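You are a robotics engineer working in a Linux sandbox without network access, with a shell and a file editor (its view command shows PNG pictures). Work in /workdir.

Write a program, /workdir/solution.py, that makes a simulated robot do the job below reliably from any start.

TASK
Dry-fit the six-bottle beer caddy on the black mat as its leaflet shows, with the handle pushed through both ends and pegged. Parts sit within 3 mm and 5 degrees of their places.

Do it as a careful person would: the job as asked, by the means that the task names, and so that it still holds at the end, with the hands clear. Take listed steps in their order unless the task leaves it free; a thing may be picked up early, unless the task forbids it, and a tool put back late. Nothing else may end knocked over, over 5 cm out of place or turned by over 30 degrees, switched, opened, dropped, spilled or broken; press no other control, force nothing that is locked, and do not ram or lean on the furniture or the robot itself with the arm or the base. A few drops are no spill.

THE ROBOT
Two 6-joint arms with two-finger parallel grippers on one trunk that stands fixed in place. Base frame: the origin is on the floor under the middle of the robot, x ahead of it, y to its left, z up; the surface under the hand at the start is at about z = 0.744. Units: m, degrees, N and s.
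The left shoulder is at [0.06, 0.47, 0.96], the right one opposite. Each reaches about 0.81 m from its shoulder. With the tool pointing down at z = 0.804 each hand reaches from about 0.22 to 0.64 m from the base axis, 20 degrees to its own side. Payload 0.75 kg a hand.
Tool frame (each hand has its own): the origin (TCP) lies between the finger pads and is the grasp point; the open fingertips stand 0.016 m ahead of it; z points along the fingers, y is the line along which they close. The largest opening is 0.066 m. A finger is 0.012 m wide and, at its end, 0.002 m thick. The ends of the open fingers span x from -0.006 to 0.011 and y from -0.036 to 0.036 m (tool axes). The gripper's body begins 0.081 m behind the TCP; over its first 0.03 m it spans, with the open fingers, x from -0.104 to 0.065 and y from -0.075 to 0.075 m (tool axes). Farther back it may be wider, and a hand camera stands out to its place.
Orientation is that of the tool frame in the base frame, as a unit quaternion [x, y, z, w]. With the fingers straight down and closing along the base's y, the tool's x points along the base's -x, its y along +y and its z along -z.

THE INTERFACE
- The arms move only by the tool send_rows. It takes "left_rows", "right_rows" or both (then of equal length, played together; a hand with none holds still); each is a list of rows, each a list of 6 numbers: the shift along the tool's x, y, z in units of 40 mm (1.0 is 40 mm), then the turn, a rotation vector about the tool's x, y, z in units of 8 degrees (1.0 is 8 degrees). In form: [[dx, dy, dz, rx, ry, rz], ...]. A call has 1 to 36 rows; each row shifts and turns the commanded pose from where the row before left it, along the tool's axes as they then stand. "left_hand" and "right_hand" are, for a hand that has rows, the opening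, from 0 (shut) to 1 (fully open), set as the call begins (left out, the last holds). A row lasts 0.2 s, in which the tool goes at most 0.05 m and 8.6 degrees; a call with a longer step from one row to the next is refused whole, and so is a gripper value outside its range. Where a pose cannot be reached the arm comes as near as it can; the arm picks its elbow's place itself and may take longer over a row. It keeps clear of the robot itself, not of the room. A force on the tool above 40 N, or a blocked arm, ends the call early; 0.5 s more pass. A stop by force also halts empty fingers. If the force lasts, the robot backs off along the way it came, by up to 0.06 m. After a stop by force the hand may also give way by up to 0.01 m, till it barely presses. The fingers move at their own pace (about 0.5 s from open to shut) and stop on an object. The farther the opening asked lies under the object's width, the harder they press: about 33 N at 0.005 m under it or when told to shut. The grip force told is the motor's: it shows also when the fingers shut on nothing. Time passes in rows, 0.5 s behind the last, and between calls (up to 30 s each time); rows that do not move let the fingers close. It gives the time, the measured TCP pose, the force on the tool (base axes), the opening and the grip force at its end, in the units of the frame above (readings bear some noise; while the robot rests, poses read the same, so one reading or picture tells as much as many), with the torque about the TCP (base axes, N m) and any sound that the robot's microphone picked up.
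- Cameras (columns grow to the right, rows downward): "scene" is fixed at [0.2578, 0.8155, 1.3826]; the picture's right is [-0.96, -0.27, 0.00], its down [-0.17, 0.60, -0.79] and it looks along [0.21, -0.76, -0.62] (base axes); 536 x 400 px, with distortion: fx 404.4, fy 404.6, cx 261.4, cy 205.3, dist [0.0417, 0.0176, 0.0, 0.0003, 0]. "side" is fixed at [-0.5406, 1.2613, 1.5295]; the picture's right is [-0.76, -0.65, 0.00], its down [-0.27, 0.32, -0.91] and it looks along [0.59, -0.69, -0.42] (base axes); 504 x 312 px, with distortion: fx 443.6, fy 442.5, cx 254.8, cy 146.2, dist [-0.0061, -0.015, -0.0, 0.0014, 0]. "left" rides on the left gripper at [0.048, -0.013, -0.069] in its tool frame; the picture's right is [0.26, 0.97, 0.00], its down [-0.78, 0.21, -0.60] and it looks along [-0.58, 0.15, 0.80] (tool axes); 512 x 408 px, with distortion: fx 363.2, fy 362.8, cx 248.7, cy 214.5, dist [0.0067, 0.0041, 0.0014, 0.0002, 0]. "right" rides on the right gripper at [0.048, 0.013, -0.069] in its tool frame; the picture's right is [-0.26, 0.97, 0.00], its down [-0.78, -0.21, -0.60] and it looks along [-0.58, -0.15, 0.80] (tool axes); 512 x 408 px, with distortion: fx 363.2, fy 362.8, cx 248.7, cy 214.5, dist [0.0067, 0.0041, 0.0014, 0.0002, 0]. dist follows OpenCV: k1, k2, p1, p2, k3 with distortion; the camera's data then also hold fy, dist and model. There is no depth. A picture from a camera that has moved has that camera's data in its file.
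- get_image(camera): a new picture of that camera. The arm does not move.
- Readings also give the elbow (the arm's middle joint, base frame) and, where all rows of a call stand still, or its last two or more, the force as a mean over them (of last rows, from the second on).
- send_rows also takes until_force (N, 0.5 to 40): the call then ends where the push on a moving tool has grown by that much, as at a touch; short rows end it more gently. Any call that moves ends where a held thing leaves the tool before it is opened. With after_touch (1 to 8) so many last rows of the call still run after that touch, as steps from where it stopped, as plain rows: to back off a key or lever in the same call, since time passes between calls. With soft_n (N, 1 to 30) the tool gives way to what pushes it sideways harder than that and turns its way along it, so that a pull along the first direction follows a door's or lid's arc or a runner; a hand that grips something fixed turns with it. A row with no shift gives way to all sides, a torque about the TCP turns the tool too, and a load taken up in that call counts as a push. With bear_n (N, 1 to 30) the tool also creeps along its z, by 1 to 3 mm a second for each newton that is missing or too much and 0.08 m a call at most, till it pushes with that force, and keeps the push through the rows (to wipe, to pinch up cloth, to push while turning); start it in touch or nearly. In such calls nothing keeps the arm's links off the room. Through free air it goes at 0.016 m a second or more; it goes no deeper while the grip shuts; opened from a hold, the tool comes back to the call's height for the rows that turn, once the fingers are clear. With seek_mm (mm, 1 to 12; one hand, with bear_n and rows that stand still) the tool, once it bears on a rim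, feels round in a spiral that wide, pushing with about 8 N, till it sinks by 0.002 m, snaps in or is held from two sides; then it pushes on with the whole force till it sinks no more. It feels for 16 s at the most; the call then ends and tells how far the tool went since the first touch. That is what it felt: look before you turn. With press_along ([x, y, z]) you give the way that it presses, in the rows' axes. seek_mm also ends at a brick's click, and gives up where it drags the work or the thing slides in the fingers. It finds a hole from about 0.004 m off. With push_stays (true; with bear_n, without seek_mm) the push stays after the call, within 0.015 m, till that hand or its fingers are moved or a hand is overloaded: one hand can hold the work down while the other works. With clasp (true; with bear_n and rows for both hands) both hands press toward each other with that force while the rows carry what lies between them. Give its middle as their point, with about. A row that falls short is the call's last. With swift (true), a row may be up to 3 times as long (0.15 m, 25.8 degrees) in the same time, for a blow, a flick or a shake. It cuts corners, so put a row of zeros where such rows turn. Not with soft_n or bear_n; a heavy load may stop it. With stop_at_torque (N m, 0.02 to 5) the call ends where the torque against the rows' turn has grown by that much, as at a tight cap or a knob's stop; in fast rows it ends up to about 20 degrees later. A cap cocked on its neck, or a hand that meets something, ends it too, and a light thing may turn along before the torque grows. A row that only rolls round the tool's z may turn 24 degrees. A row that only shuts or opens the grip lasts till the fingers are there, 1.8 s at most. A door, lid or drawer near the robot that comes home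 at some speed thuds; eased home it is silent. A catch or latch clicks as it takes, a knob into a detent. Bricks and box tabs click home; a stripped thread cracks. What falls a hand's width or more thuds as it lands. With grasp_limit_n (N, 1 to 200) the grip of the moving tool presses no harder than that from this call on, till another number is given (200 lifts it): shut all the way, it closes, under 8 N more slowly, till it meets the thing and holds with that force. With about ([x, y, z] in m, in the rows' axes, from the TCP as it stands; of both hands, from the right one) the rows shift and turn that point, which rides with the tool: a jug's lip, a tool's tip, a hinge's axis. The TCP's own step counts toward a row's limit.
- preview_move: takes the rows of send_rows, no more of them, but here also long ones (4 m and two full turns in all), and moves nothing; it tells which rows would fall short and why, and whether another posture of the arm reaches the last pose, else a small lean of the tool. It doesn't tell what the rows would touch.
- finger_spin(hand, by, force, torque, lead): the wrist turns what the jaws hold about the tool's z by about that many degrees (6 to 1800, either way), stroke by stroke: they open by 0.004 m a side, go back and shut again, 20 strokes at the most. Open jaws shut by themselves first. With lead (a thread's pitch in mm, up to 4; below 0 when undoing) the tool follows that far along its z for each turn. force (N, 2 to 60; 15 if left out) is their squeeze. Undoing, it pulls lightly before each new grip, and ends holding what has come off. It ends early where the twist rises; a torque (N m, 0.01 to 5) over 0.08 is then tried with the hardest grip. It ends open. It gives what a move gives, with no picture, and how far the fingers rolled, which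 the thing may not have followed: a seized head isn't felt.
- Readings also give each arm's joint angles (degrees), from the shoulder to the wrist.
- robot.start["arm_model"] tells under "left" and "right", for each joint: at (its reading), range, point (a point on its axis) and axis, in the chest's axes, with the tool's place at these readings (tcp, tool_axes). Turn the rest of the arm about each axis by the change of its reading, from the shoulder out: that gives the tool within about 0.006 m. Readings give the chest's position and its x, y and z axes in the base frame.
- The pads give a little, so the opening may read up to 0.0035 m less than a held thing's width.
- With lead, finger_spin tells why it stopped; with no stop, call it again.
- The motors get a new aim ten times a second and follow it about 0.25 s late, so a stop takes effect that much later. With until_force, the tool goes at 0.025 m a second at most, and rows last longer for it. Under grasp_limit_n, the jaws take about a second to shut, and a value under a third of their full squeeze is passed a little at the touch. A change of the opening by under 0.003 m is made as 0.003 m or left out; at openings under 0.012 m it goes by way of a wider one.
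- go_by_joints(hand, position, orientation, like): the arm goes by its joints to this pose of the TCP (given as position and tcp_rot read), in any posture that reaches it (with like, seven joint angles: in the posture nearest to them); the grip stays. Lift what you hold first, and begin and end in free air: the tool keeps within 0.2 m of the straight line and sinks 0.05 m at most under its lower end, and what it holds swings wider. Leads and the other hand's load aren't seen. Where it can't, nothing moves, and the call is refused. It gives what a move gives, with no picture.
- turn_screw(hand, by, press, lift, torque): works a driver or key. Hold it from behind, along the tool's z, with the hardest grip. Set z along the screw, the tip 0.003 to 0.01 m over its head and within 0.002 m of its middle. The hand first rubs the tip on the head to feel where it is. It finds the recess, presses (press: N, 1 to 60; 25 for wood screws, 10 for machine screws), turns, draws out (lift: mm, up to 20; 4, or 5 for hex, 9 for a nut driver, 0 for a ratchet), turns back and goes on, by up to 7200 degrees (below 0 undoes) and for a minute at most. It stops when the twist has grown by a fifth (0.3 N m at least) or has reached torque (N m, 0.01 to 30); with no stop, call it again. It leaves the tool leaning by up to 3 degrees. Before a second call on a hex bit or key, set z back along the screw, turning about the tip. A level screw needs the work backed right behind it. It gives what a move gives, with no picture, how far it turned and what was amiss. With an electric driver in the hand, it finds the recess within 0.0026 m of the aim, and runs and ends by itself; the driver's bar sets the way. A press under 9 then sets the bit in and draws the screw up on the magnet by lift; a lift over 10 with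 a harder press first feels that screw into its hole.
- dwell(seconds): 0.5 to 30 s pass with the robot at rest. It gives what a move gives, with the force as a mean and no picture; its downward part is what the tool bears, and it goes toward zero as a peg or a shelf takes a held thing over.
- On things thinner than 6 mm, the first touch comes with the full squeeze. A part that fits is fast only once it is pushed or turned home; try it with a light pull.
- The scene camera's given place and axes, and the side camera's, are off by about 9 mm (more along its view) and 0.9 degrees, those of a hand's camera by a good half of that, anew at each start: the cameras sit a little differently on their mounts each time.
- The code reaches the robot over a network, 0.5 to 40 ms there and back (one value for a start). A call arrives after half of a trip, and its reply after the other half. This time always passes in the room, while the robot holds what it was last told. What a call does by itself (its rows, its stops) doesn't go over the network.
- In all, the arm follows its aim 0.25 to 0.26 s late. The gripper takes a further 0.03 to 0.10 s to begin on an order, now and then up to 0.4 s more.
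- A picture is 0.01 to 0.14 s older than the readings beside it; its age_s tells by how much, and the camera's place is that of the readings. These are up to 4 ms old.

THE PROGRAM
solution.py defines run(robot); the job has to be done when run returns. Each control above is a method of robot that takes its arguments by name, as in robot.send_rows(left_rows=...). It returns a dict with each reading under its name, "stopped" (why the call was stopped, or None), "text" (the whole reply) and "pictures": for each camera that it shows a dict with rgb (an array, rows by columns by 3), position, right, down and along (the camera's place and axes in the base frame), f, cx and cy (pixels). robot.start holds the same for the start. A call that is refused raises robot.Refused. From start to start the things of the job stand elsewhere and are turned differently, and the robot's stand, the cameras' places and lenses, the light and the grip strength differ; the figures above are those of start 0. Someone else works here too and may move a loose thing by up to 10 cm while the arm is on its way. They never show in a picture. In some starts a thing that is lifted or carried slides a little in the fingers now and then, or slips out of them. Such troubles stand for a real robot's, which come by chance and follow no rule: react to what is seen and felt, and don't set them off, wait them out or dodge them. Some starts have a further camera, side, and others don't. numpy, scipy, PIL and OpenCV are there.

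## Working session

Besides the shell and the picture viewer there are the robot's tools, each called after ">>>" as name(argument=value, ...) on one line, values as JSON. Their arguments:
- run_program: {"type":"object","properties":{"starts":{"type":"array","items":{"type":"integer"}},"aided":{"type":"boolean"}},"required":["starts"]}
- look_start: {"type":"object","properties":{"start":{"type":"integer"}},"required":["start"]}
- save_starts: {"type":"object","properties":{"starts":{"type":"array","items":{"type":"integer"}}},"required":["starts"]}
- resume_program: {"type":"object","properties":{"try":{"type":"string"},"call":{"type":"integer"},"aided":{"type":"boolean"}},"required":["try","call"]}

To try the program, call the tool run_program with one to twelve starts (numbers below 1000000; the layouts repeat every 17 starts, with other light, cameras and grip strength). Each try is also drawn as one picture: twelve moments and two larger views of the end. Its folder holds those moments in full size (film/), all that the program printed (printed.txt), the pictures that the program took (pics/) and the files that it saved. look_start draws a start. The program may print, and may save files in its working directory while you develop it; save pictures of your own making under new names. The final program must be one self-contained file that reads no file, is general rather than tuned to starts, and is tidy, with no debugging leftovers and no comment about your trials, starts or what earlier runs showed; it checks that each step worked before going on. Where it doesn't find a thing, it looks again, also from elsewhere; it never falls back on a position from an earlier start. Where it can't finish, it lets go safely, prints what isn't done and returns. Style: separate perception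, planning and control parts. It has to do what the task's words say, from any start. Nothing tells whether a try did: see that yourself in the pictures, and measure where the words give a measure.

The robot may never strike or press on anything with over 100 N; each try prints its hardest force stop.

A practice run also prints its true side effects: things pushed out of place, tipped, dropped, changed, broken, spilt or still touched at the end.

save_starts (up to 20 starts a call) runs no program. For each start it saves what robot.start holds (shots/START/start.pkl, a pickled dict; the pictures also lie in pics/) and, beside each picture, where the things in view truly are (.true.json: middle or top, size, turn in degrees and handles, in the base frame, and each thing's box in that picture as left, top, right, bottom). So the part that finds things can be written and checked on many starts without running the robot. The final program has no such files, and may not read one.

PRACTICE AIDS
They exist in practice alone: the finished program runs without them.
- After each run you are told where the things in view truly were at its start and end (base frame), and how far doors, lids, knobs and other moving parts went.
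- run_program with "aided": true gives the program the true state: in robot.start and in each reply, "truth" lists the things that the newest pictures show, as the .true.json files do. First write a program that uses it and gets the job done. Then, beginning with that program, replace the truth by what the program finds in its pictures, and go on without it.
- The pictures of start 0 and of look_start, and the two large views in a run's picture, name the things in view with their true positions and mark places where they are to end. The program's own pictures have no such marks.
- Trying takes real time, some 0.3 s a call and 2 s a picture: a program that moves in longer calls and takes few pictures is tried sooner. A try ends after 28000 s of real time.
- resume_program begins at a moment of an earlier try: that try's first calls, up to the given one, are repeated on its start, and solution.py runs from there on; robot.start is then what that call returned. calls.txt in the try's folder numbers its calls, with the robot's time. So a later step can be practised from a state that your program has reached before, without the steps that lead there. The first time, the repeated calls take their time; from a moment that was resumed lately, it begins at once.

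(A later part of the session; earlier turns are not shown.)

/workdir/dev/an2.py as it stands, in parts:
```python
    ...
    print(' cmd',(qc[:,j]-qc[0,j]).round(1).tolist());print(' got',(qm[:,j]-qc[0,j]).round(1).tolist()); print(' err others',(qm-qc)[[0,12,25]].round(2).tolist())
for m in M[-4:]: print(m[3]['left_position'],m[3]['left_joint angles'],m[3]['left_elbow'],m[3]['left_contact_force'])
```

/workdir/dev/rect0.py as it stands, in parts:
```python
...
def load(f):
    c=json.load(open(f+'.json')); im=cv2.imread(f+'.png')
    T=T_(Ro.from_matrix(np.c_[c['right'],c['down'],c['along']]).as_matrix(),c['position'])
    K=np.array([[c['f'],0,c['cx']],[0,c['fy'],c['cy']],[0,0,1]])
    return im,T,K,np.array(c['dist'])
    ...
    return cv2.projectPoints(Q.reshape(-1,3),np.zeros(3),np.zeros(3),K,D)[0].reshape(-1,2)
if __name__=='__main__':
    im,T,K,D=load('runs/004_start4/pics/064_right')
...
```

```bash
cd /workdir; mkdir -p src; cat > src/a_math.py <<'E'
import time

import cv2
import numpy as np
from scipy.spatial import cKDTree
from scipy.spatial.transform import Rotation

MM = 0.001
DEG = np.pi / 180
HANDS = ("left", "right")
EX, EY, EZ = np.eye(3)


# ---------------------------------------------------------------- rigid motions

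def rot(vector):
    return cv2.Rodrigues(np.asarray(vector, float))[0]


def rotvec(matrix):
    return Rotation.from_matrix(matrix[:3, :3]).as_rotvec()


def rx(a):
    c, s = np.cos(a), np.sin(a)
    return np.array([[1, 0, 0], [0, c, -s], [0, s, c]])


def ry(a):
    c, s = np.cos(a), np.sin(a)
    return np.array([[c, 0, s], [0, 1, 0], [-s, 0, c]])


def rz(a):
    c, s = np.cos(a), np.sin(a)
    return np.array([[c, -s, 0], [s, c, 0], [0, 0, 1]])


def frame(turn=None, place=(0, 0, 0)):
    pose = np.eye(4)
    if turn is not None:
        pose[:3, :3] = turn
    pose[:3, 3] = place
    return pose


def shift(x=0.0, y=0.0, z=0.0):
    return frame(None, (x, y, z))


def inv(pose):
    return frame(pose[:3, :3].T, -pose[:3, :3].T @ pose[:3, 3])


def apply(pose, points):
    return np.asarray(points) @ pose[:3, :3].T + pose[:3, 3]


def local(pose, points):
    return (np.asarray(points) - pose[:3, 3]) @ pose[:3, :3]


def unit(v):
    v = np.asarray(v, float)
    return v / np.maximum(np.linalg.norm(v, axis=-1, keepdims=True), 1e-12)


def norm(v):
    return np.linalg.norm(v, axis=-1)


def skew(v):
    return np.array([[0, -v[2], v[1]], [v[2], 0, -v[0]], [-v[1], v[0], 0]])


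def twist(step):
    """The pose of a small step (shift, rotation vector)."""
    return frame(rot(step[3:]), step[:3])


def gap(a, b):
    """The step (shift, rotation vector), in a's axes, that leads from pose a to pose b."""
    d = inv(a) @ b
    return np.r_[d[:3, 3], rotvec(d)]


def blend(a, b, share):
    return a @ twist(gap(a, b) * share)


def about(point, turn):
    """The motion that turns space about a point."""
    return frame(turn, point - turn @ point)


def adjoint(pose):
    """Carries a small step from the axes of a pose into those of its parent."""
    out = np.zeros((6, 6))
    out[:3, :3] = out[3:, 3:] = pose[:3, :3]
    out[:3, 3:] = skew(pose[:3, 3]) @ pose[:3, :3]
    return out


def heading(pose):
    return np.arctan2(pose[1, 0], pose[0, 0])
E
cat > src/b_shape.py <<'E'


# ---------------------------------------------------------------- solids

class Prism:
    """A flat outline with holes (mm), drawn out along the third of the named axes."""

    def __init__(self, axes, outline, low, high, holes=()):
        self.axes = np.eye(3)[["xyz".index(a) for a in axes]]
        self.low, self.high = low * MM, high * MM
        self.loops = []
        for k, loop in enumerate([outline, *holes]):
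            loop = np.array(loop, float) * MM
            ahead = np.roll(loop, -1, 0)
            area = np.sum(loop[:, 0] * ahead[:, 1] - loop[:, 1] * ahead[:, 0])
            self.loops.append(loop if (area > 0) == (k == 0) else loop[::-1])
        self.a = np.vstack(self.loops)
        self.d = np.vstack([np.roll(loop, -1, 0) - loop for loop in self.loops])

    def covers(self, uv):
        rel = uv[:, None] - self.a
        spans = (rel[..., 1] >= 0) != (rel[..., 1] >= self.d[:, 1])
        side = self.d[:, 0] * rel[..., 1] - self.d[:, 1] * rel[..., 0]
        return np.sum(spans & ((side > 0) == (self.d[:, 1] > 0)), 1) % 2 == 1

    def distance(self, points):
        p = points @ self.axes.T
        rel = p[:, None, :2] - self.a
        along = np.clip(np.sum(rel * self.d, 2) / np.sum(self.d ** 2, 1), 0, 1)
        flat = np.sqrt(np.sum((rel - along[..., None] * self.d) ** 2, 2).min(1))
        flat[self.covers(p[:, :2])] *= -1
        high = np.maximum(self.low - p[:, 2], p[:, 2] - self.high)
        outside = np.hypot(np.maximum(flat, 0), np.maximum(high, 0))
        return outside + np.minimum(np.maximum(flat, high), 0)

    def entry(self, eye, points):
        """How far (0 to 1) each ray from the eye to a point gets before it enters; inf if never."""
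        o, ray = self.axes @ eye, (points - eye) @ self.axes.T
        rise = np.where(np.abs(ray[:, 2]) < 1e-12, 1e-12, ray[:, 2])
        t0, t1 = (self.low - o[2]) / rise, (self.high - o[2]) / rise
        t0, t1 = np.maximum(np.minimum(t0, t1), 0), np.minimum(np.maximum(t0, t1), 1)
        rel = self.a - o[:2]
        den = ray[:, :1] * self.d[:, 1] - ray[:, 1:2] * self.d[:, 0]
        den = np.where(np.abs(den) < 1e-15, 1e-15, den)
        t = (rel[:, 0] * self.d[:, 1] - rel[:, 1] * self.d[:, 0]) / den
        s = (rel[:, 0] * ray[:, 1:2] - rel[:, 1] * ray[:, :1]) / den
        wall = np.where((s >= 0) & (s <= 1) & (t >= t0[:, None]) & (t <= t1[:, None]), t, np.inf).min(1)
        lid = (t0 < t1) & self.covers(o[:2] + t0[:, None] * ray[:, :2])
        return np.where(lid, t0, wall)

    def edges(self):
        """Rows of start, end and the two faces' normals."""
        rows = []
        for loop in self.loops:
            step = np.roll(loop, -1, 0) - loop
            out = np.c_[unit(np.c_[step[:, 1], -step[:, 0]]), np.zeros(len(loop))]
            for k, (p, d) in enumerate(zip(loop, step)):
                rows.append([[*p, self.low], [*(p + d), self.low], out[k], -EZ])
                rows.append([[*p, self.high], [*(p + d), self.high], out[k], EZ])
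                rows.append([[*p, self.low], [*p, self.high], out[k], out[k - 1]])
        return np.array(rows) @ self.axes


class Shape:
    """A solid made of prisms, with the edges that a camera may see of it."""

    def __init__(self, prisms, marks=(), rounded=False):
        self.prisms = prisms
        edges = np.vstack([p.edges() for p in prisms])
        self.low, self.high = edges[:, :2].min((0, 1)), edges[:, :2].max((0, 1))
        self.middle, self.radius = (self.low + self.high) / 2, norm(self.high - self.low) / 2
        if len(prisms) > 1:
            edges = edges[self.creased(edges)]
        self.edges = np.vstack([edges, *marks])
        bend = np.sum(self.edges[:, 2] * self.edges[:, 3], 1)
        self.soft = (bend > (0.6 if rounded else 0.85)) & (np.arange(len(bend)) < len(edges))

    def creased(self, edges):
        """Tells true edges from the seams between prisms."""
        across = np.cross(unit(edges[:, 1] - edges[:, 0]), edges[:, 2])
        angle = (np.arange(72) + 0.5)[:, None, None] * 5 * DEG
        ring = edges[:, :2].mean(1) + 2e-5 * (np.cos(angle) * edges[:, 2] + np.sin(angle) * across)
        filled = np.sum(self.distance(ring.reshape(-1, 3)).reshape(72, -1) < 0, 0)
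        return (filled != 36) & (filled != 72)

    def distance(self, points):
        return np.min([p.distance(points) for p in self.prisms], 0)

    def box_distance(self, points):
        return norm(np.maximum(np.maximum(self.low - points, points - self.high), 0))

    def entry(self, eye, points):
        ray = points - eye
        ray = np.where(np.abs(ray) < 1e-12, 1e-12, ray)
        t0, t1 = (self.low - eye) / ray, (self.high - eye) / ray
        near = np.maximum(np.minimum(t0, t1).max(1), 0) <= np.minimum(np.maximum(t0, t1).min(1), 1)
        out = np.full(len(points), np.inf)
        if near.any():
            out[near] = np.min([p.entry(eye, points[near]) for p in self.prisms], 0)
        return out


def mirrored(half):
    """An outline from its right half."""
    return [*half, *[(-u, v) for u, v in half[::-1] if u != 0]]


def oblong(u0, u1, v0, v1):
    return [(u0, v0), (u1, v0), (u1, v1), (u0, v1)]


def block(x0, x1, y0, y1, z0, z1):
    return Prism("xyz", oblong(x0, x1, y0, y1), z0, z1)


def circle(u, v, radius, corners=16):
    angle = np.arange(corners) * 2 * np.pi / corners
    return np.c_[u + radius * np.cos(angle), v + radius * np.sin(angle)]


def ring_mark(x, y, z, radius):
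    """The rim of a bore in a level face, as edges."""
    rim = np.c_[circle(x, y, radius / 0.985, 12), np.full(12, z)] * MM
    up = np.tile(EZ * np.sign(z), (12, 1))
    return np.stack([rim, np.roll(rim, -1, 0), up, up], 1)
E
cat > dev/params.py <<'E'
# parametrised part geometry (mm) for bundle adjustment
P0=dict(fl=132,fw=95,fh=18,mx=112,mw=6.5,ml=40.5,gw=3.5,gd=6,
 pw=95,pt=6,tw=40,tl=16,tc=2,so=79.6,si=72.8,sb=12,le=90,po=88.7,ptop=106,pc=2,pci=2,sc=1.5,bi=64,bz=106,nx=27,nz=206,ax=26.5,az=218,bx=20,bz2=233,top=240,hw=9.6,h0=205,h1=224,
 ll=105,lt=3,lh=76,lx=35,lsw=3.4,lsb=41,lc=2,lbc=3,
 sl=67.5,st=3,sh=70,ssw=3.4,sst=35,ssc=2,sbc=0.3,
 al=124,ab=105,at=6,att=3,ah=13,
 rl=130,rw=16,rt=5.5,rx=112,rhx=6.5,ry0=-5.2,ry1=5.2,
 hl=150,hs=9,hc=1,hx=128,hr=4.5,
 gr=7.5,gs=4,gl=26,gt=26,gc=2,
 mat_x=142,mat_y=105)
def shapes(p):
    class O: pass
    o=O();o.__dict__.update(p)
    S={}
    mort=[oblong(s*o.mx-o.mw,s*o.mx+o.mw,-o.ml,o.ml) for s in(1,-1)]
    a,b=o.mx-o.mw,o.mx+o.mw
    ish=mirrored([(a,-o.gw),(a,-o.ml),(b,-o.ml),(b,o.ml),(a,o.ml),(a,o.gw)])
    out=oblong(-o.fl,o.fl,-o.fw,o.fw)
    S['floor']=Shape([Prism('xyz',out,-o.fh,-o.gd,mort),Prism('xyz',out,-o.gd,0,[ish])])
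    half=[(o.tw-o.tc,-o.tl),(o.tw,-o.tl+o.tc),(o.tw,0),(o.pw,0),(o.pw,o.le),(o.po,o.le),(o.po,o.ptop-o.pc),(o.po-o.pc,o.ptop),(o.so+o.pci,o.ptop),(o.so,o.ptop-o.pci),(o.so,o.sb),(o.si,o.sb),(o.si,o.le-o.sc),(o.si-o.sc,o.le),(o.bi,o.le),(o.bi,o.bz),(o.nx,o.nz),(o.ax,o.az),(o.bx,o.bz2),(o.__dict__.get('cx',8),o.top)]
    S['end']=Shape([Prism('xzy',mirrored(half),-o.pt,o.pt,[oblong(-o.hw,o.hw,o.h0,o.h1)])])
    half=[(o.ll-o.lbc,0),(o.ll,o.lbc),(o.ll,o.lh),(o.lx+o.lsw+o.lc,o.lh),(o.lx+o.lsw,o.lh-o.lc),(o.lx+o.lsw,o.lsb),(o.lx-o.lsw,o.lsb),(o.lx-o.lsw,o.lh-o.lc),(o.lx-o.lsw-o.lc,o.lh)]
    S['long']=Shape([Prism('xzy',mirrored(half),-o.lt,o.lt)])
    half=[(o.ssw,o.sst),(o.ssw,o.ssc),(o.ssw+o.ssc,0),(o.sl-o.sbc,0),(o.sl,o.sbc),(o.sl,o.sh)]
    S['short']=Shape([Prism('xzy',mirrored(half),-o.st,o.st)])
    half=[(o.ab,-o.at),(o.ab,-o.att),(o.al,-o.att),(o.al,o.att),(o.ab,o.att),(o.ab,o.at)]
    S['slat']=Shape([Prism('xyz',mirrored(half),-o.ah,o.ah)])
    S['rail']=Shape([Prism('xyz',oblong(-o.rl,o.rl,-o.rw,o.rw),-o.rt,o.rt,[oblong(s*o.rx-o.rhx,s*o.rx+o.rhx,o.ry0,o.ry1) for s in(1,-1)])])
    S['handle']=Shape([Prism('yzx',mirrored([(o.hs-o.hc,-o.hs),(o.hs,-o.hs+o.hc),(o.hs,o.hs-o.hc),(o.hs-o.hc,o.hs)]),-o.hl,o.hl)],[ring_mark(s*o.hx,0,t*o.hs,o.hr) for s in(1,-1) for t in (1,-1)],rounded=True)
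    S['peg']=Shape([Prism('xyz',circle(0,0,o.gr),0,o.gt-o.gc),Prism('xyz',circle(0,0,o.gs),-o.gl,0)])
    S['mat']=Shape([block(-o.mat_x,o.mat_x,-o.mat_y,o.mat_y,-2,0)])
    return S
E
cat > src/c_view.py <<'E'


# ---------------------------------------------------------------- perception: one picture

class Picture:
    """A camera picture with its lens, and what can be measured in it."""

    TURNS = 8

    def __init__(self, data):
        self.rgb = np.asarray(data["rgb"], np.float32)
        self.size = np.array(self.rgb.shape[1::-1])
        self.focal = np.array([data["f"], data.get("fy", data["f"])], float)
        self.centre = np.array([data["cx"], data["cy"]], float)
        self.dist = np.array(data.get("dist", np.zeros(5)), float)
        axes = np.c_[data["right"], data["down"], data["along"]]
        self.told = frame(Rotation.from_matrix(axes).as_matrix(), data["position"])
        self.smooth = cv2.GaussianBlur(self.rgb, (0, 0), 0.6)
        self.maps = {}

    def project(self, points):
        """Pixels of points given in the camera's axes."""
        xy = np.clip(points[..., :2] / np.maximum(points[..., 2:], 1e-3), -2, 2)
        x, y = xy[..., 0], xy[..., 1]
        k1, k2, p1, p2, k3 = self.dist
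        r2 = x * x + y * y
        radial = 1 + np.minimum(r2, 1.2) * (k1 + np.minimum(r2, 1.2) * (k2 + np.minimum(r2, 1.2) * k3))
        u = x * radial + 2 * p1 * x * y + p2 * (r2 + 2 * x * x)
        v = y * radial + p1 * (r2 + 2 * y * y) + 2 * p2 * x * y
        return np.stack([u, v], -1) * self.focal + self.centre

    def rays(self, pixels):
        """Directions, in the camera's axes, in which pixels look."""
        ray = np.concatenate([(pixels - self.centre) / self.focal, np.ones_like(pixels[..., :1])], -1)
        for _ in range(4):
            ray[..., :2] += (pixels - self.project(ray)) / self.focal
        return ray

    def inside(self, pixels, margin=3):
        return np.all((pixels >= margin) & (pixels <= self.size - 1 - margin), -1)

    def flow(self, points):
        """How pixels move with points (camera's axes): n x 2 x 3."""
        out = np.zeros((len(points), 2, 3))
        out[:, 0, 0] = out[:, 1, 1] = 1
        out[:, :, 2] = -points[:, :2] / points[:, 2:]
        return out * self.focal[:, None] / points[:, 2, None, None]

    def sample(self, pixels, image=None):
        image = self.smooth if image is None else image
        flat = pixels.reshape(-1, 2).astype(np.float32)
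        flat = np.vstack([flat, np.zeros((-len(flat) % 256 + 256, 2), np.float32)]).reshape(-1, 256, 2)
        out = cv2.remap(image, flat, None, cv2.INTER_LINEAR, borderMode=cv2.BORDER_REPLICATE)
        return out.reshape(flat.shape[0] * 256, -1)[:pixels.size // 2].reshape(*pixels.shape[:-1], -1)

    def steps(self, pixels, normals, lengths, reach):
        """Colour steps across short stretches of edge: offsets (n x k) and how telling each is."""
        across = np.arange(-reach - 2, reach + 2.01, 0.5)
        along = np.linspace(-0.4, 0.4, 7)[:, None] * lengths[:, None, None]
        tangents = normals[:, ::-1] * [1, -1]
        grid = (pixels[:, None, None] + along[..., None] * tangents[:, None, None]
                + across[:, None] * normals[:, None, None])
        colour = self.sample(grid).mean(1)
        rise = norm(colour[:, 2:] - colour[:, :-2])
        strength = rise / (12 + 0.25 * norm(colour[:, 1:-1]))
        a, b, c = rise[:, :-2], rise[:, 1:-1], rise[:, 2:]
        peak = np.where((b > a) & (b >= c), strength[:, 1:-1], 0)
        offset = across[2:-2] + 0.25 * (a - c) / np.minimum(a - 2 * b + c, -1e-6)
        best = np.argsort(-peak, 1)[:, :max(3, int(reach * 0.7))]
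        peak = np.take_along_axis(peak, best, 1)
        return np.take_along_axis(offset, best, 1), peak ** 2 / (peak ** 2 + 0.1 ** 2)

    def edge_maps(self, blur):
        """For each direction of a normal: how much more edge lies near a pixel than is usual there."""
        if "edges" not in self.maps:
            image = cv2.GaussianBlur(self.rgb, (0, 0), 0.9)
            gx, gy = (cv2.Sobel(image, -1, *d, scale=0.125) for d in ((1, 0), (0, 1)))
            xx, yy, xy = (cv2.GaussianBlur(np.sum(g, 2), (0, 0), 0.8) for g in (gx * gx, gy * gy, gx * gy))
            angle = 0.5 * np.arctan2(2 * xy, xx - yy)
            rise = np.sqrt(np.hypot(xx - yy, 2 * xy))
            pixels = np.dstack(np.meshgrid(*[np.arange(n, dtype=np.float32) for n in self.size]))
            step = np.dstack([np.cos(angle), np.sin(angle)])
            ridge = np.all([rise >= cv2.remap(rise, pixels + s * step, None, cv2.INTER_LINEAR) for s in (1, -1)], 0)
            strength = rise / (12 + 0.25 * norm(image))
            strength = ridge * strength ** 2 / (strength ** 2 + 0.09 ** 2)
            self.maps["edges"] = [
                (strength * np.exp((np.cos(2 * (angle - k * np.pi / self.TURNS)) - 1) * 7)).astype(np.float32)
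                for k in range(self.TURNS)]
        if blur not in self.maps:
            layers = []
            for layer in self.maps["edges"]:
                near = cv2.GaussianBlur(layer, (0, 0), blur) * blur * 2.3
                near = near / (0.7 + 0.3 * near)
                layers.append(np.pad(near - 0.7 * cv2.blur(near, (41, 41)), 1))
            self.maps[blur] = np.array(layers)
        return self.maps[blur]

    def lookup(self, maps, pixels, layers):
        """Values of the padded maps at pixels; nought outside the picture."""
        u = np.clip(pixels[..., 0] + 1.5, 0, self.size[0] + 1).astype(np.int32)
        v = np.clip(pixels[..., 1] + 1.5, 0, self.size[1] + 1).astype(np.int32)
        return maps.ravel()[(layers * maps.shape[1] + v) * maps.shape[2] + u]

    def layers(self, normals):
        return np.round(np.arctan2(normals[:, 1], normals[:, 0]) * self.TURNS / np.pi).astype(np.int32) % self.TURNS


class Stretches:
    """The short stretches of edge that solids show to a camera."""

    FIELDS = ("owner", "edge", "share", "point", "pixel", "normal", "length", "outline")

    def __init__(self, picture, camera, solids, wanted, spacing=12, margin=3):
        """solids: (shape, pose) pairs, which all hide what lies behind them; wanted: whose edges to take."""
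        eye, parts = camera[:3, 3], []
        for index in wanted:
            parts.append(self.cut(picture, camera, index, *solids[index], spacing, margin))
        self.owner, self.edge, self.share, self.point, self.pixel, self.normal, self.length, self.outline, lift = (
            np.concatenate(column) for column in zip(*parts))
        probe = self.point + lift * 0.15 * MM
        back = unit(eye - probe)
        clear = np.ones(len(probe), bool)
        for index, (shape, pose) in enumerate(solids):
            ends = probe + back * np.where(self.owner == index, 0.4 * MM, 2 * MM)[:, None]
            clear[clear] = np.isinf(shape.entry(local(pose, eye), local(pose, ends[clear])))
        self.keep(clear)

    @staticmethod
    def cut(picture, camera, index, shape, pose, spacing, margin):
        to_camera = inv(camera) @ pose
        sight = unit(local(pose, camera[:3, 3]) - shape.edges[:, :2].mean(1))
        facing = np.einsum("ij,ikj->ik", sight, shape.edges[:, 2:]) > 0
        outline = facing[:, 0] != facing[:, 1]
        edge = np.flatnonzero(np.where(shape.soft, outline, facing.any(1)))
        a, b = (apply(to_camera, shape.edges[edge, k]) for k in (0, 1))
        front = np.maximum(a[:, 2], b[:, 2]) > 0.03
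        edge, a, b = edge[front], a[front], b[front]
        cut = np.clip((0.02 - a[:, 2]) / np.where(a[:, 2] == b[:, 2], 1e-9, b[:, 2] - a[:, 2]), 0, 1)
        s0, s1 = np.where(a[:, 2] < 0.02, cut, 0), np.where(b[:, 2] < 0.02, cut, 1)
        p0, p1 = a + s0[:, None] * (b - a), a + s1[:, None] * (b - a)
        span = norm(p1[:, :2] / p1[:, 2:] - p0[:, :2] / p0[:, 2:]) * picture.focal[0]
        count = np.where(span > 3.5, np.ceil(span / spacing), 0).astype(int)
        row = np.repeat(np.arange(len(edge)), count)
        even = (np.arange(len(row)) - np.repeat(np.cumsum(count) - count, count) + 0.5) / count[row]
        true = even * p0[row, 2] / (even * p0[row, 2] + (1 - even) * p1[row, 2])
        share = s0[row] + true * (s1 - s0)[row]
        point = a[row] + share[:, None] * (b - a)[row]
        pixel = picture.project(point)
        tangent = unit(picture.project(point + 1e-4 * unit(b - a)[row]) - pixel)
        ok = picture.inside(pixel, margin)
        row, edge = row[ok], edge[row[ok]]
        lift = unit(shape.edges[edge, 2] + shape.edges[edge, 3]) @ pose[:3, :3].T
        return (np.full(len(row), index), edge, share[ok], apply(camera, point[ok]), pixel[ok],
                tangent[ok, ::-1] * [1, -1], span[row] / count[row], outline[edge], lift)

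    def keep(self, mask):
        for name in self.FIELDS:
            setattr(self, name, getattr(self, name)[mask])

    def crowded(self, within=2.5):
        """Marks stretches that run so close beside another that the picture merges them."""
        pairs = cKDTree(self.pixel).query_pairs(7, output_type="ndarray")
        i, j = pairs.T
        apart = np.abs(np.sum((self.pixel[j] - self.pixel[i]) * self.normal[i], 1))
        close = ((np.abs(np.sum(self.normal[i] * self.normal[j], 1)) > 0.96) & (apart < within) & (apart > 0.6))
        out = np.zeros(len(self.pixel), bool)
        out[pairs[close].ravel()] = True
        return out
E
cat > dev/ba.py <<'E'
import sys,json,glob,pickle,os
for f in ('src/a_math.py','src/b_shape.py','src/c_view.py','dev/params.py'): exec(open(f).read())
np.set_printoptions(precision=3,suppress=True,linewidth=170)
def loadpic(f):
    d=json.load(open(f+'.json'));d['rgb']=cv2.imread(f+'.png')[...,::-1].copy();return Picture(d)
def jac_cam(pic,cam,st):
    p=local(cam,st.point);F=pic.flow(p)
    return np.concatenate([-F,np.cross(F,p[:,None])],2)
def coarse(pic,cam,solids,wanted,cov,mask=None,rng=np.random.default_rng(0)):
    for blur,n in ((4,20000),(2.5,4000)):
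        st=Stretches(pic,cam,solids,wanted,spacing=20,margin=-25 if blur>3 else 0)
        if len(st.pixel)>250: st.keep(rng.permutation(len(st.pixel))[:250])
        J=jac_cam(pic,cam,st).astype(np.float32);M=pic.edge_maps(blur);L=np.linalg.cholesky(cov);lay=pic.layers(st.normal)
        w=(st.length/20).astype(np.float32)
        def sc(Z):
            px=st.pixel.astype(np.float32)+((Z@L.T).astype(np.float32)@J.reshape(-1,6).T).reshape(len(Z),-1,2)
            return pic.lookup(M,px,lay)@w-0.3*np.sum(Z**2,1)
        Z=rng.normal(size=(n,6));s=sc(Z)
        for k in (0.3,0.2,0.12,0.08,0.05):
            top=np.argsort(-s)[:60];Z=np.vstack([Z[top],np.repeat(Z[top],30,0)+k*rng.normal(size=(1800,6))]);s=sc(Z)
        cam=cam@twist(L@Z[np.argmax(s)]);cov=np.diag([.004]*3+[.015]*3)**2
    return cam
def match(pic,st,reach,sig):
    off,w=pic.steps(st.pixel,st.normal,st.length,reach)
    g=w*np.exp(-0.5*(off/sig)**2);tot=g.sum(1)+0.08
    return (g*off).sum(1)/np.maximum(g.sum(1),1e-9),g.sum(1)/tot*np.minimum(st.length/10,1)*np.where(st.crowded(),0.15,1)
def draw(pic,st,wt=None,s=2):
    im=cv2.resize(pic.rgb[...,::-1].astype(np.uint8),None,fx=s,fy=s,interpolation=cv2.INTER_CUBIC)
    for i in range(len(st.pixel)):
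        t=st.normal[i,::-1]*[1,-1]*st.length[i]*0.3;c=(0,255,0) if wt is None or wt[i]>0.3 else (255,0,255)
        a,b=[tuple(np.round((((st.pixel[i]+k*t)+0.5)*s-0.5)*16).astype(int)) for k in(1,-1)]
        cv2.line(im,a,b,c,1,cv2.LINE_AA,4)
    return im
def sheet(ims,cols,out):
    H=max(i.shape[0] for i in ims);W=max(i.shape[1] for i in ims);c=np.zeros((-(-len(ims)//cols)*H,cols*W,3),np.uint8)
    for k,i in enumerate(ims): c[k//cols*H:k//cols*H+i.shape[0],k%cols*W:k%cols*W+i.shape[1]]=i
    cv2.imwrite(out,c)
def layout4():
    Q=rz(-90*DEG);B=[('floor',frame(Q,(.552,-.002,.76))),('mat',frame(Q,(.552,-.002,.742))),('end',shift(.505,-.3318,.762)),('end',shift(.505,-.3955,.762)),
     ('long',frame(Q,(.335,-.2925,.748))),('short',shift(.505,-.207,.746)),('short',shift(.505,-.267,.746)),
     ('rail',frame(Q,(.35,-.002,.7575))),('rail',frame(Q,(.412,-.002,.7575))),('handle',frame(Q,(.295,-.03,.761)))]
    return B+[('slat',shift(.419,.1847+.042*i,.763)) for i in range(6)]+[('peg',shift(.59,.177,.77))]
if __name__=='__main__':
    S=shapes(P0);B=layout4();solids=[(S[n],T) for n,T in B];cams={};ims=[]
    for f in sorted(glob.glob('runs/004_start4/pics/*.png')):
        k=os.path.basename(f)[:-4]
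        if k[:3] in('000','012','015','017','020','022'): continue
        pic=loadpic(f[:-4]);t=time.time();want=[i for i,b in enumerate(B) if b[0] not in('handle',)]
        cam=coarse(pic,pic.told,solids,want,np.diag([.008]*3+[.045]*3)**2)
        for sig in (3,3,2,2,1.5,1,1):
            st=Stretches(pic,cam,solids,want);r,w=match(pic,st,8,sig);J=np.einsum('ni,nij->nj',st.normal,jac_cam(pic,cam,st))
            cam=cam@twist(np.linalg.solve((J.T*w)@J+np.diag([1e5]*3+[1e3]*3),J.T@(w*r)))
        g=gap(pic.told,cam);print(k,(g[:3]*1000).round(1),(g[3:]/DEG).round(1),len(w),w.mean().round(2),round(time.time()-t,2));cams[k]=cam
        im=draw(pic,Stretches(pic,cam,solids,range(len(B))),s=1);cv2.putText(im,k,(4,16),0,.5,(0,255,255));ims.append(im)
    pickle.dump(cams,open('dev/cams4.pkl','wb'));sheet(ims[:12],4,'v/a.png');sheet(ims[12:],4,'v/b.png')
E
python3 dev/ba.py
```

```text
004_left [ 3.7 -0.1 16. ] [-0.9 -2.4 -2. ] 455 0.62 0.35
007_left [-4.8  8.7 17.8] [-2.   1.3 -0.3] 271 0.79 0.22
010_left [ 0.5  2.4 14.8] [-1.1 -1.3 -2.1] 282 0.68 0.19
025_left [-1.7  0.6 17.9] [-1.4 -1.2 -1.4] 350 0.63 0.24
028_left [-2.8  4.6 17.6] [-1.7  1.7 -0. ] 467 0.72 0.22
032_left [ 1.5  1.4 15.3] [ 1.1 -1.1 -1.6] 356 0.66 0.23
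035_left [-5.2  2.8 18.6] [-0.8 -1.5 -1.7] 401 0.61 0.24
037_left [-3.4 -1.  19.1] [-2.1 -2.3 -1.3] 323 0.78 0.22
040_left [-0.4 -0.2 14.7] [ 0.4 -1.8 -1.7] 441 0.65 0.23
043_left [-3.  10.7 17. ] [-1.8  1.6 -0.5] 369 0.52 0.27
045_left [-0.9 12.9 16.2] [-1.2  0.7 -0.7] 274 0.58 0.18
048_left [-4.3  0.8 17.8] [-1.8 -1.2 -1.4] 766 0.64 0.25
051_right [  7.8 -10.2   7.6] [-1.6  0.1 -0.8] 272 0.62 0.19
054_right [ 3.4 -9.8  8.4] [-1.3  1.6 -1.4] 454 0.58 0.22
056_right [ 5.7 -9.9  2. ] [-0.6  2.5 -0.9] 339 0.4 0.22
059_right [ 5.1 -8.5  4.8] [-1.2  0.  -1.8] 502 0.66 0.24
061_right [  2.5 -10.3   6.4] [ 0.7  0.3 -1.6] 605 0.52 0.24
064_right [  6.2 -10.    7.5] [ 1.5  0.  -0.4] 290 0.63 0.19
066_right [  6.8 -11.6   7.1] [ 1.2  0.3 -0.4] 280 0.49 0.21
068_right [  6.6 -10.5   6.9] [ 1.2  0.4 -1.1] 261 0.54 0.18
071_right [  4.5 -11.9   8. ] [ 0.9  0.1 -0.9] 335 0.62 0.23
073_right [  4.9 -10.2   6.4] [ 0.6 -0.3 -1.4] 628 0.54 0.25
076_right [  5.9 -15.1   7. ] [-2.1 -0.4 -0.7] 591 0.57 0.24
```

View /workdir/v/a.png

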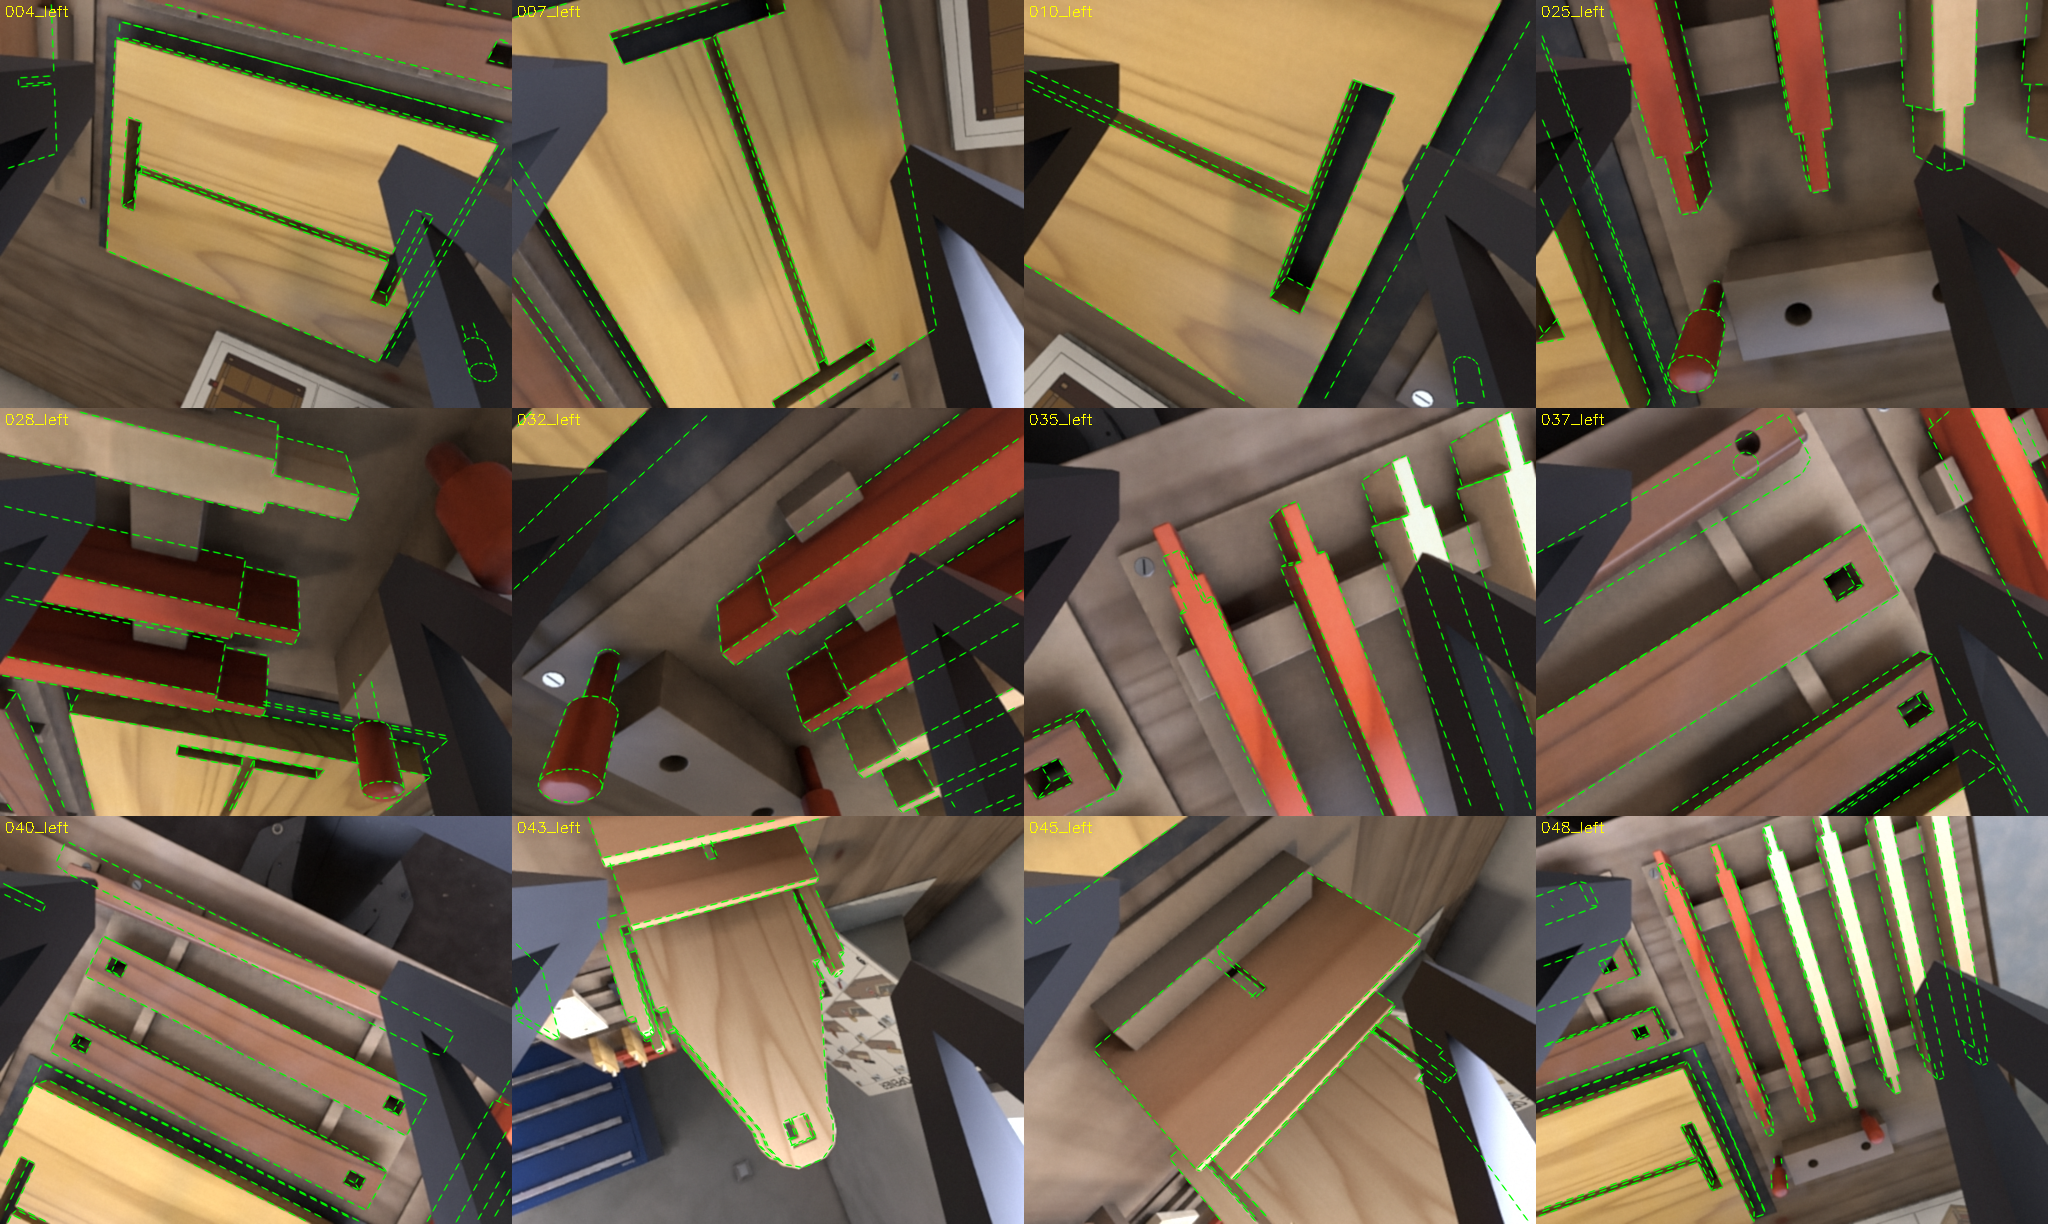

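```bash
cd /workdir; cat > dev/rect.py <<'E'
import sys; sys.argv=sys.argv; exec(open('dev/ba.py').read().split("if __name__")[0])
cams=pickle.load(open('dev/cams4.pkl','rb'))
def rect(k,o,u,v,ur,vr,res,run='004_start4',gstep=10,cam=None,gain=1.4):
    pic=loadpic(f'runs/{run}/pics/{k}');U,V=np.meshgrid(np.arange(*ur,res),np.arange(vr[1],vr[0],-res))
    P=np.array(o)+(U[...,None]*np.array(u)+V[...,None]*np.array(v))/1000
    m=pic.project(local(cams[k] if cam is None else cam,P)).astype(np.float32)
    im=np.clip(cv2.remap(pic.rgb[...,::-1],m,None,cv2.INTER_CUBIC)*gain,0,255).astype(np.uint8)
    for a in range(-(-ur[0]//gstep)*gstep,ur[1],gstep):
        x=int(round((a-ur[0])/res));im[:,x]=im[:,x]*0.75+(0,60,0)
        if a%(2*gstep)==0: cv2.putText(im,str(a),(x+1,10),0,.35,(0,255,255))
    for a in range(-(-vr[0]//gstep)*gstep+gstep,vr[1],gstep):
        y=int(round((vr[1]-a)/res));im[y]=im[y]*0.75+(0,60,0)
        if a%(2*gstep)==0: cv2.putText(im,str(a),(0,y-1),0,.35,(0,255,255))
    return im
if __name__=='__main__':
    X,Y,Z=np.eye(3)
    ims=[rect('048_left',(0,0,.744),X,Y,(260,640),(110,440),.5),rect('048_left',(0,0,.762),X,Y,(260,640),(110,440),.5),
     rect('040_left',(0,0,.744),X,Y,(240,620),(-200,130),.5),rect('076_right',(0,0,.744),X,Y,(260,640),(-460,-130),.5)]
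    sheet(ims,2,'v/a.png')
    ims=[rect('054_right',(.332,-.2925,.748),Y,Z,(-115,115),(-10,90),.25,gstep=5),rect('056_right',(.332,-.2925,.748),Y,Z,(-115,115),(-10,90),.25,gstep=5),
      rect('045_left',(.505,-.204,.746),X,Z,(-115,115),(-10,90),.25,gstep=5),rect('071_right',(.505,-.4015,.762),X,Z,(-115,115),(160,260),.25,gstep=5),
      rect('066_right',(.505,-.4015,.762),X,Z,(-135,-35),(20,120),.15,gstep=5),rect('037_left',(.35,-.002,.763),X,Y,(-75,85),(50,150),.18,gstep=5)]
    sheet(ims,2,'v/b.png')
E
python3 dev/rect.py
```

```text
(no output)
```

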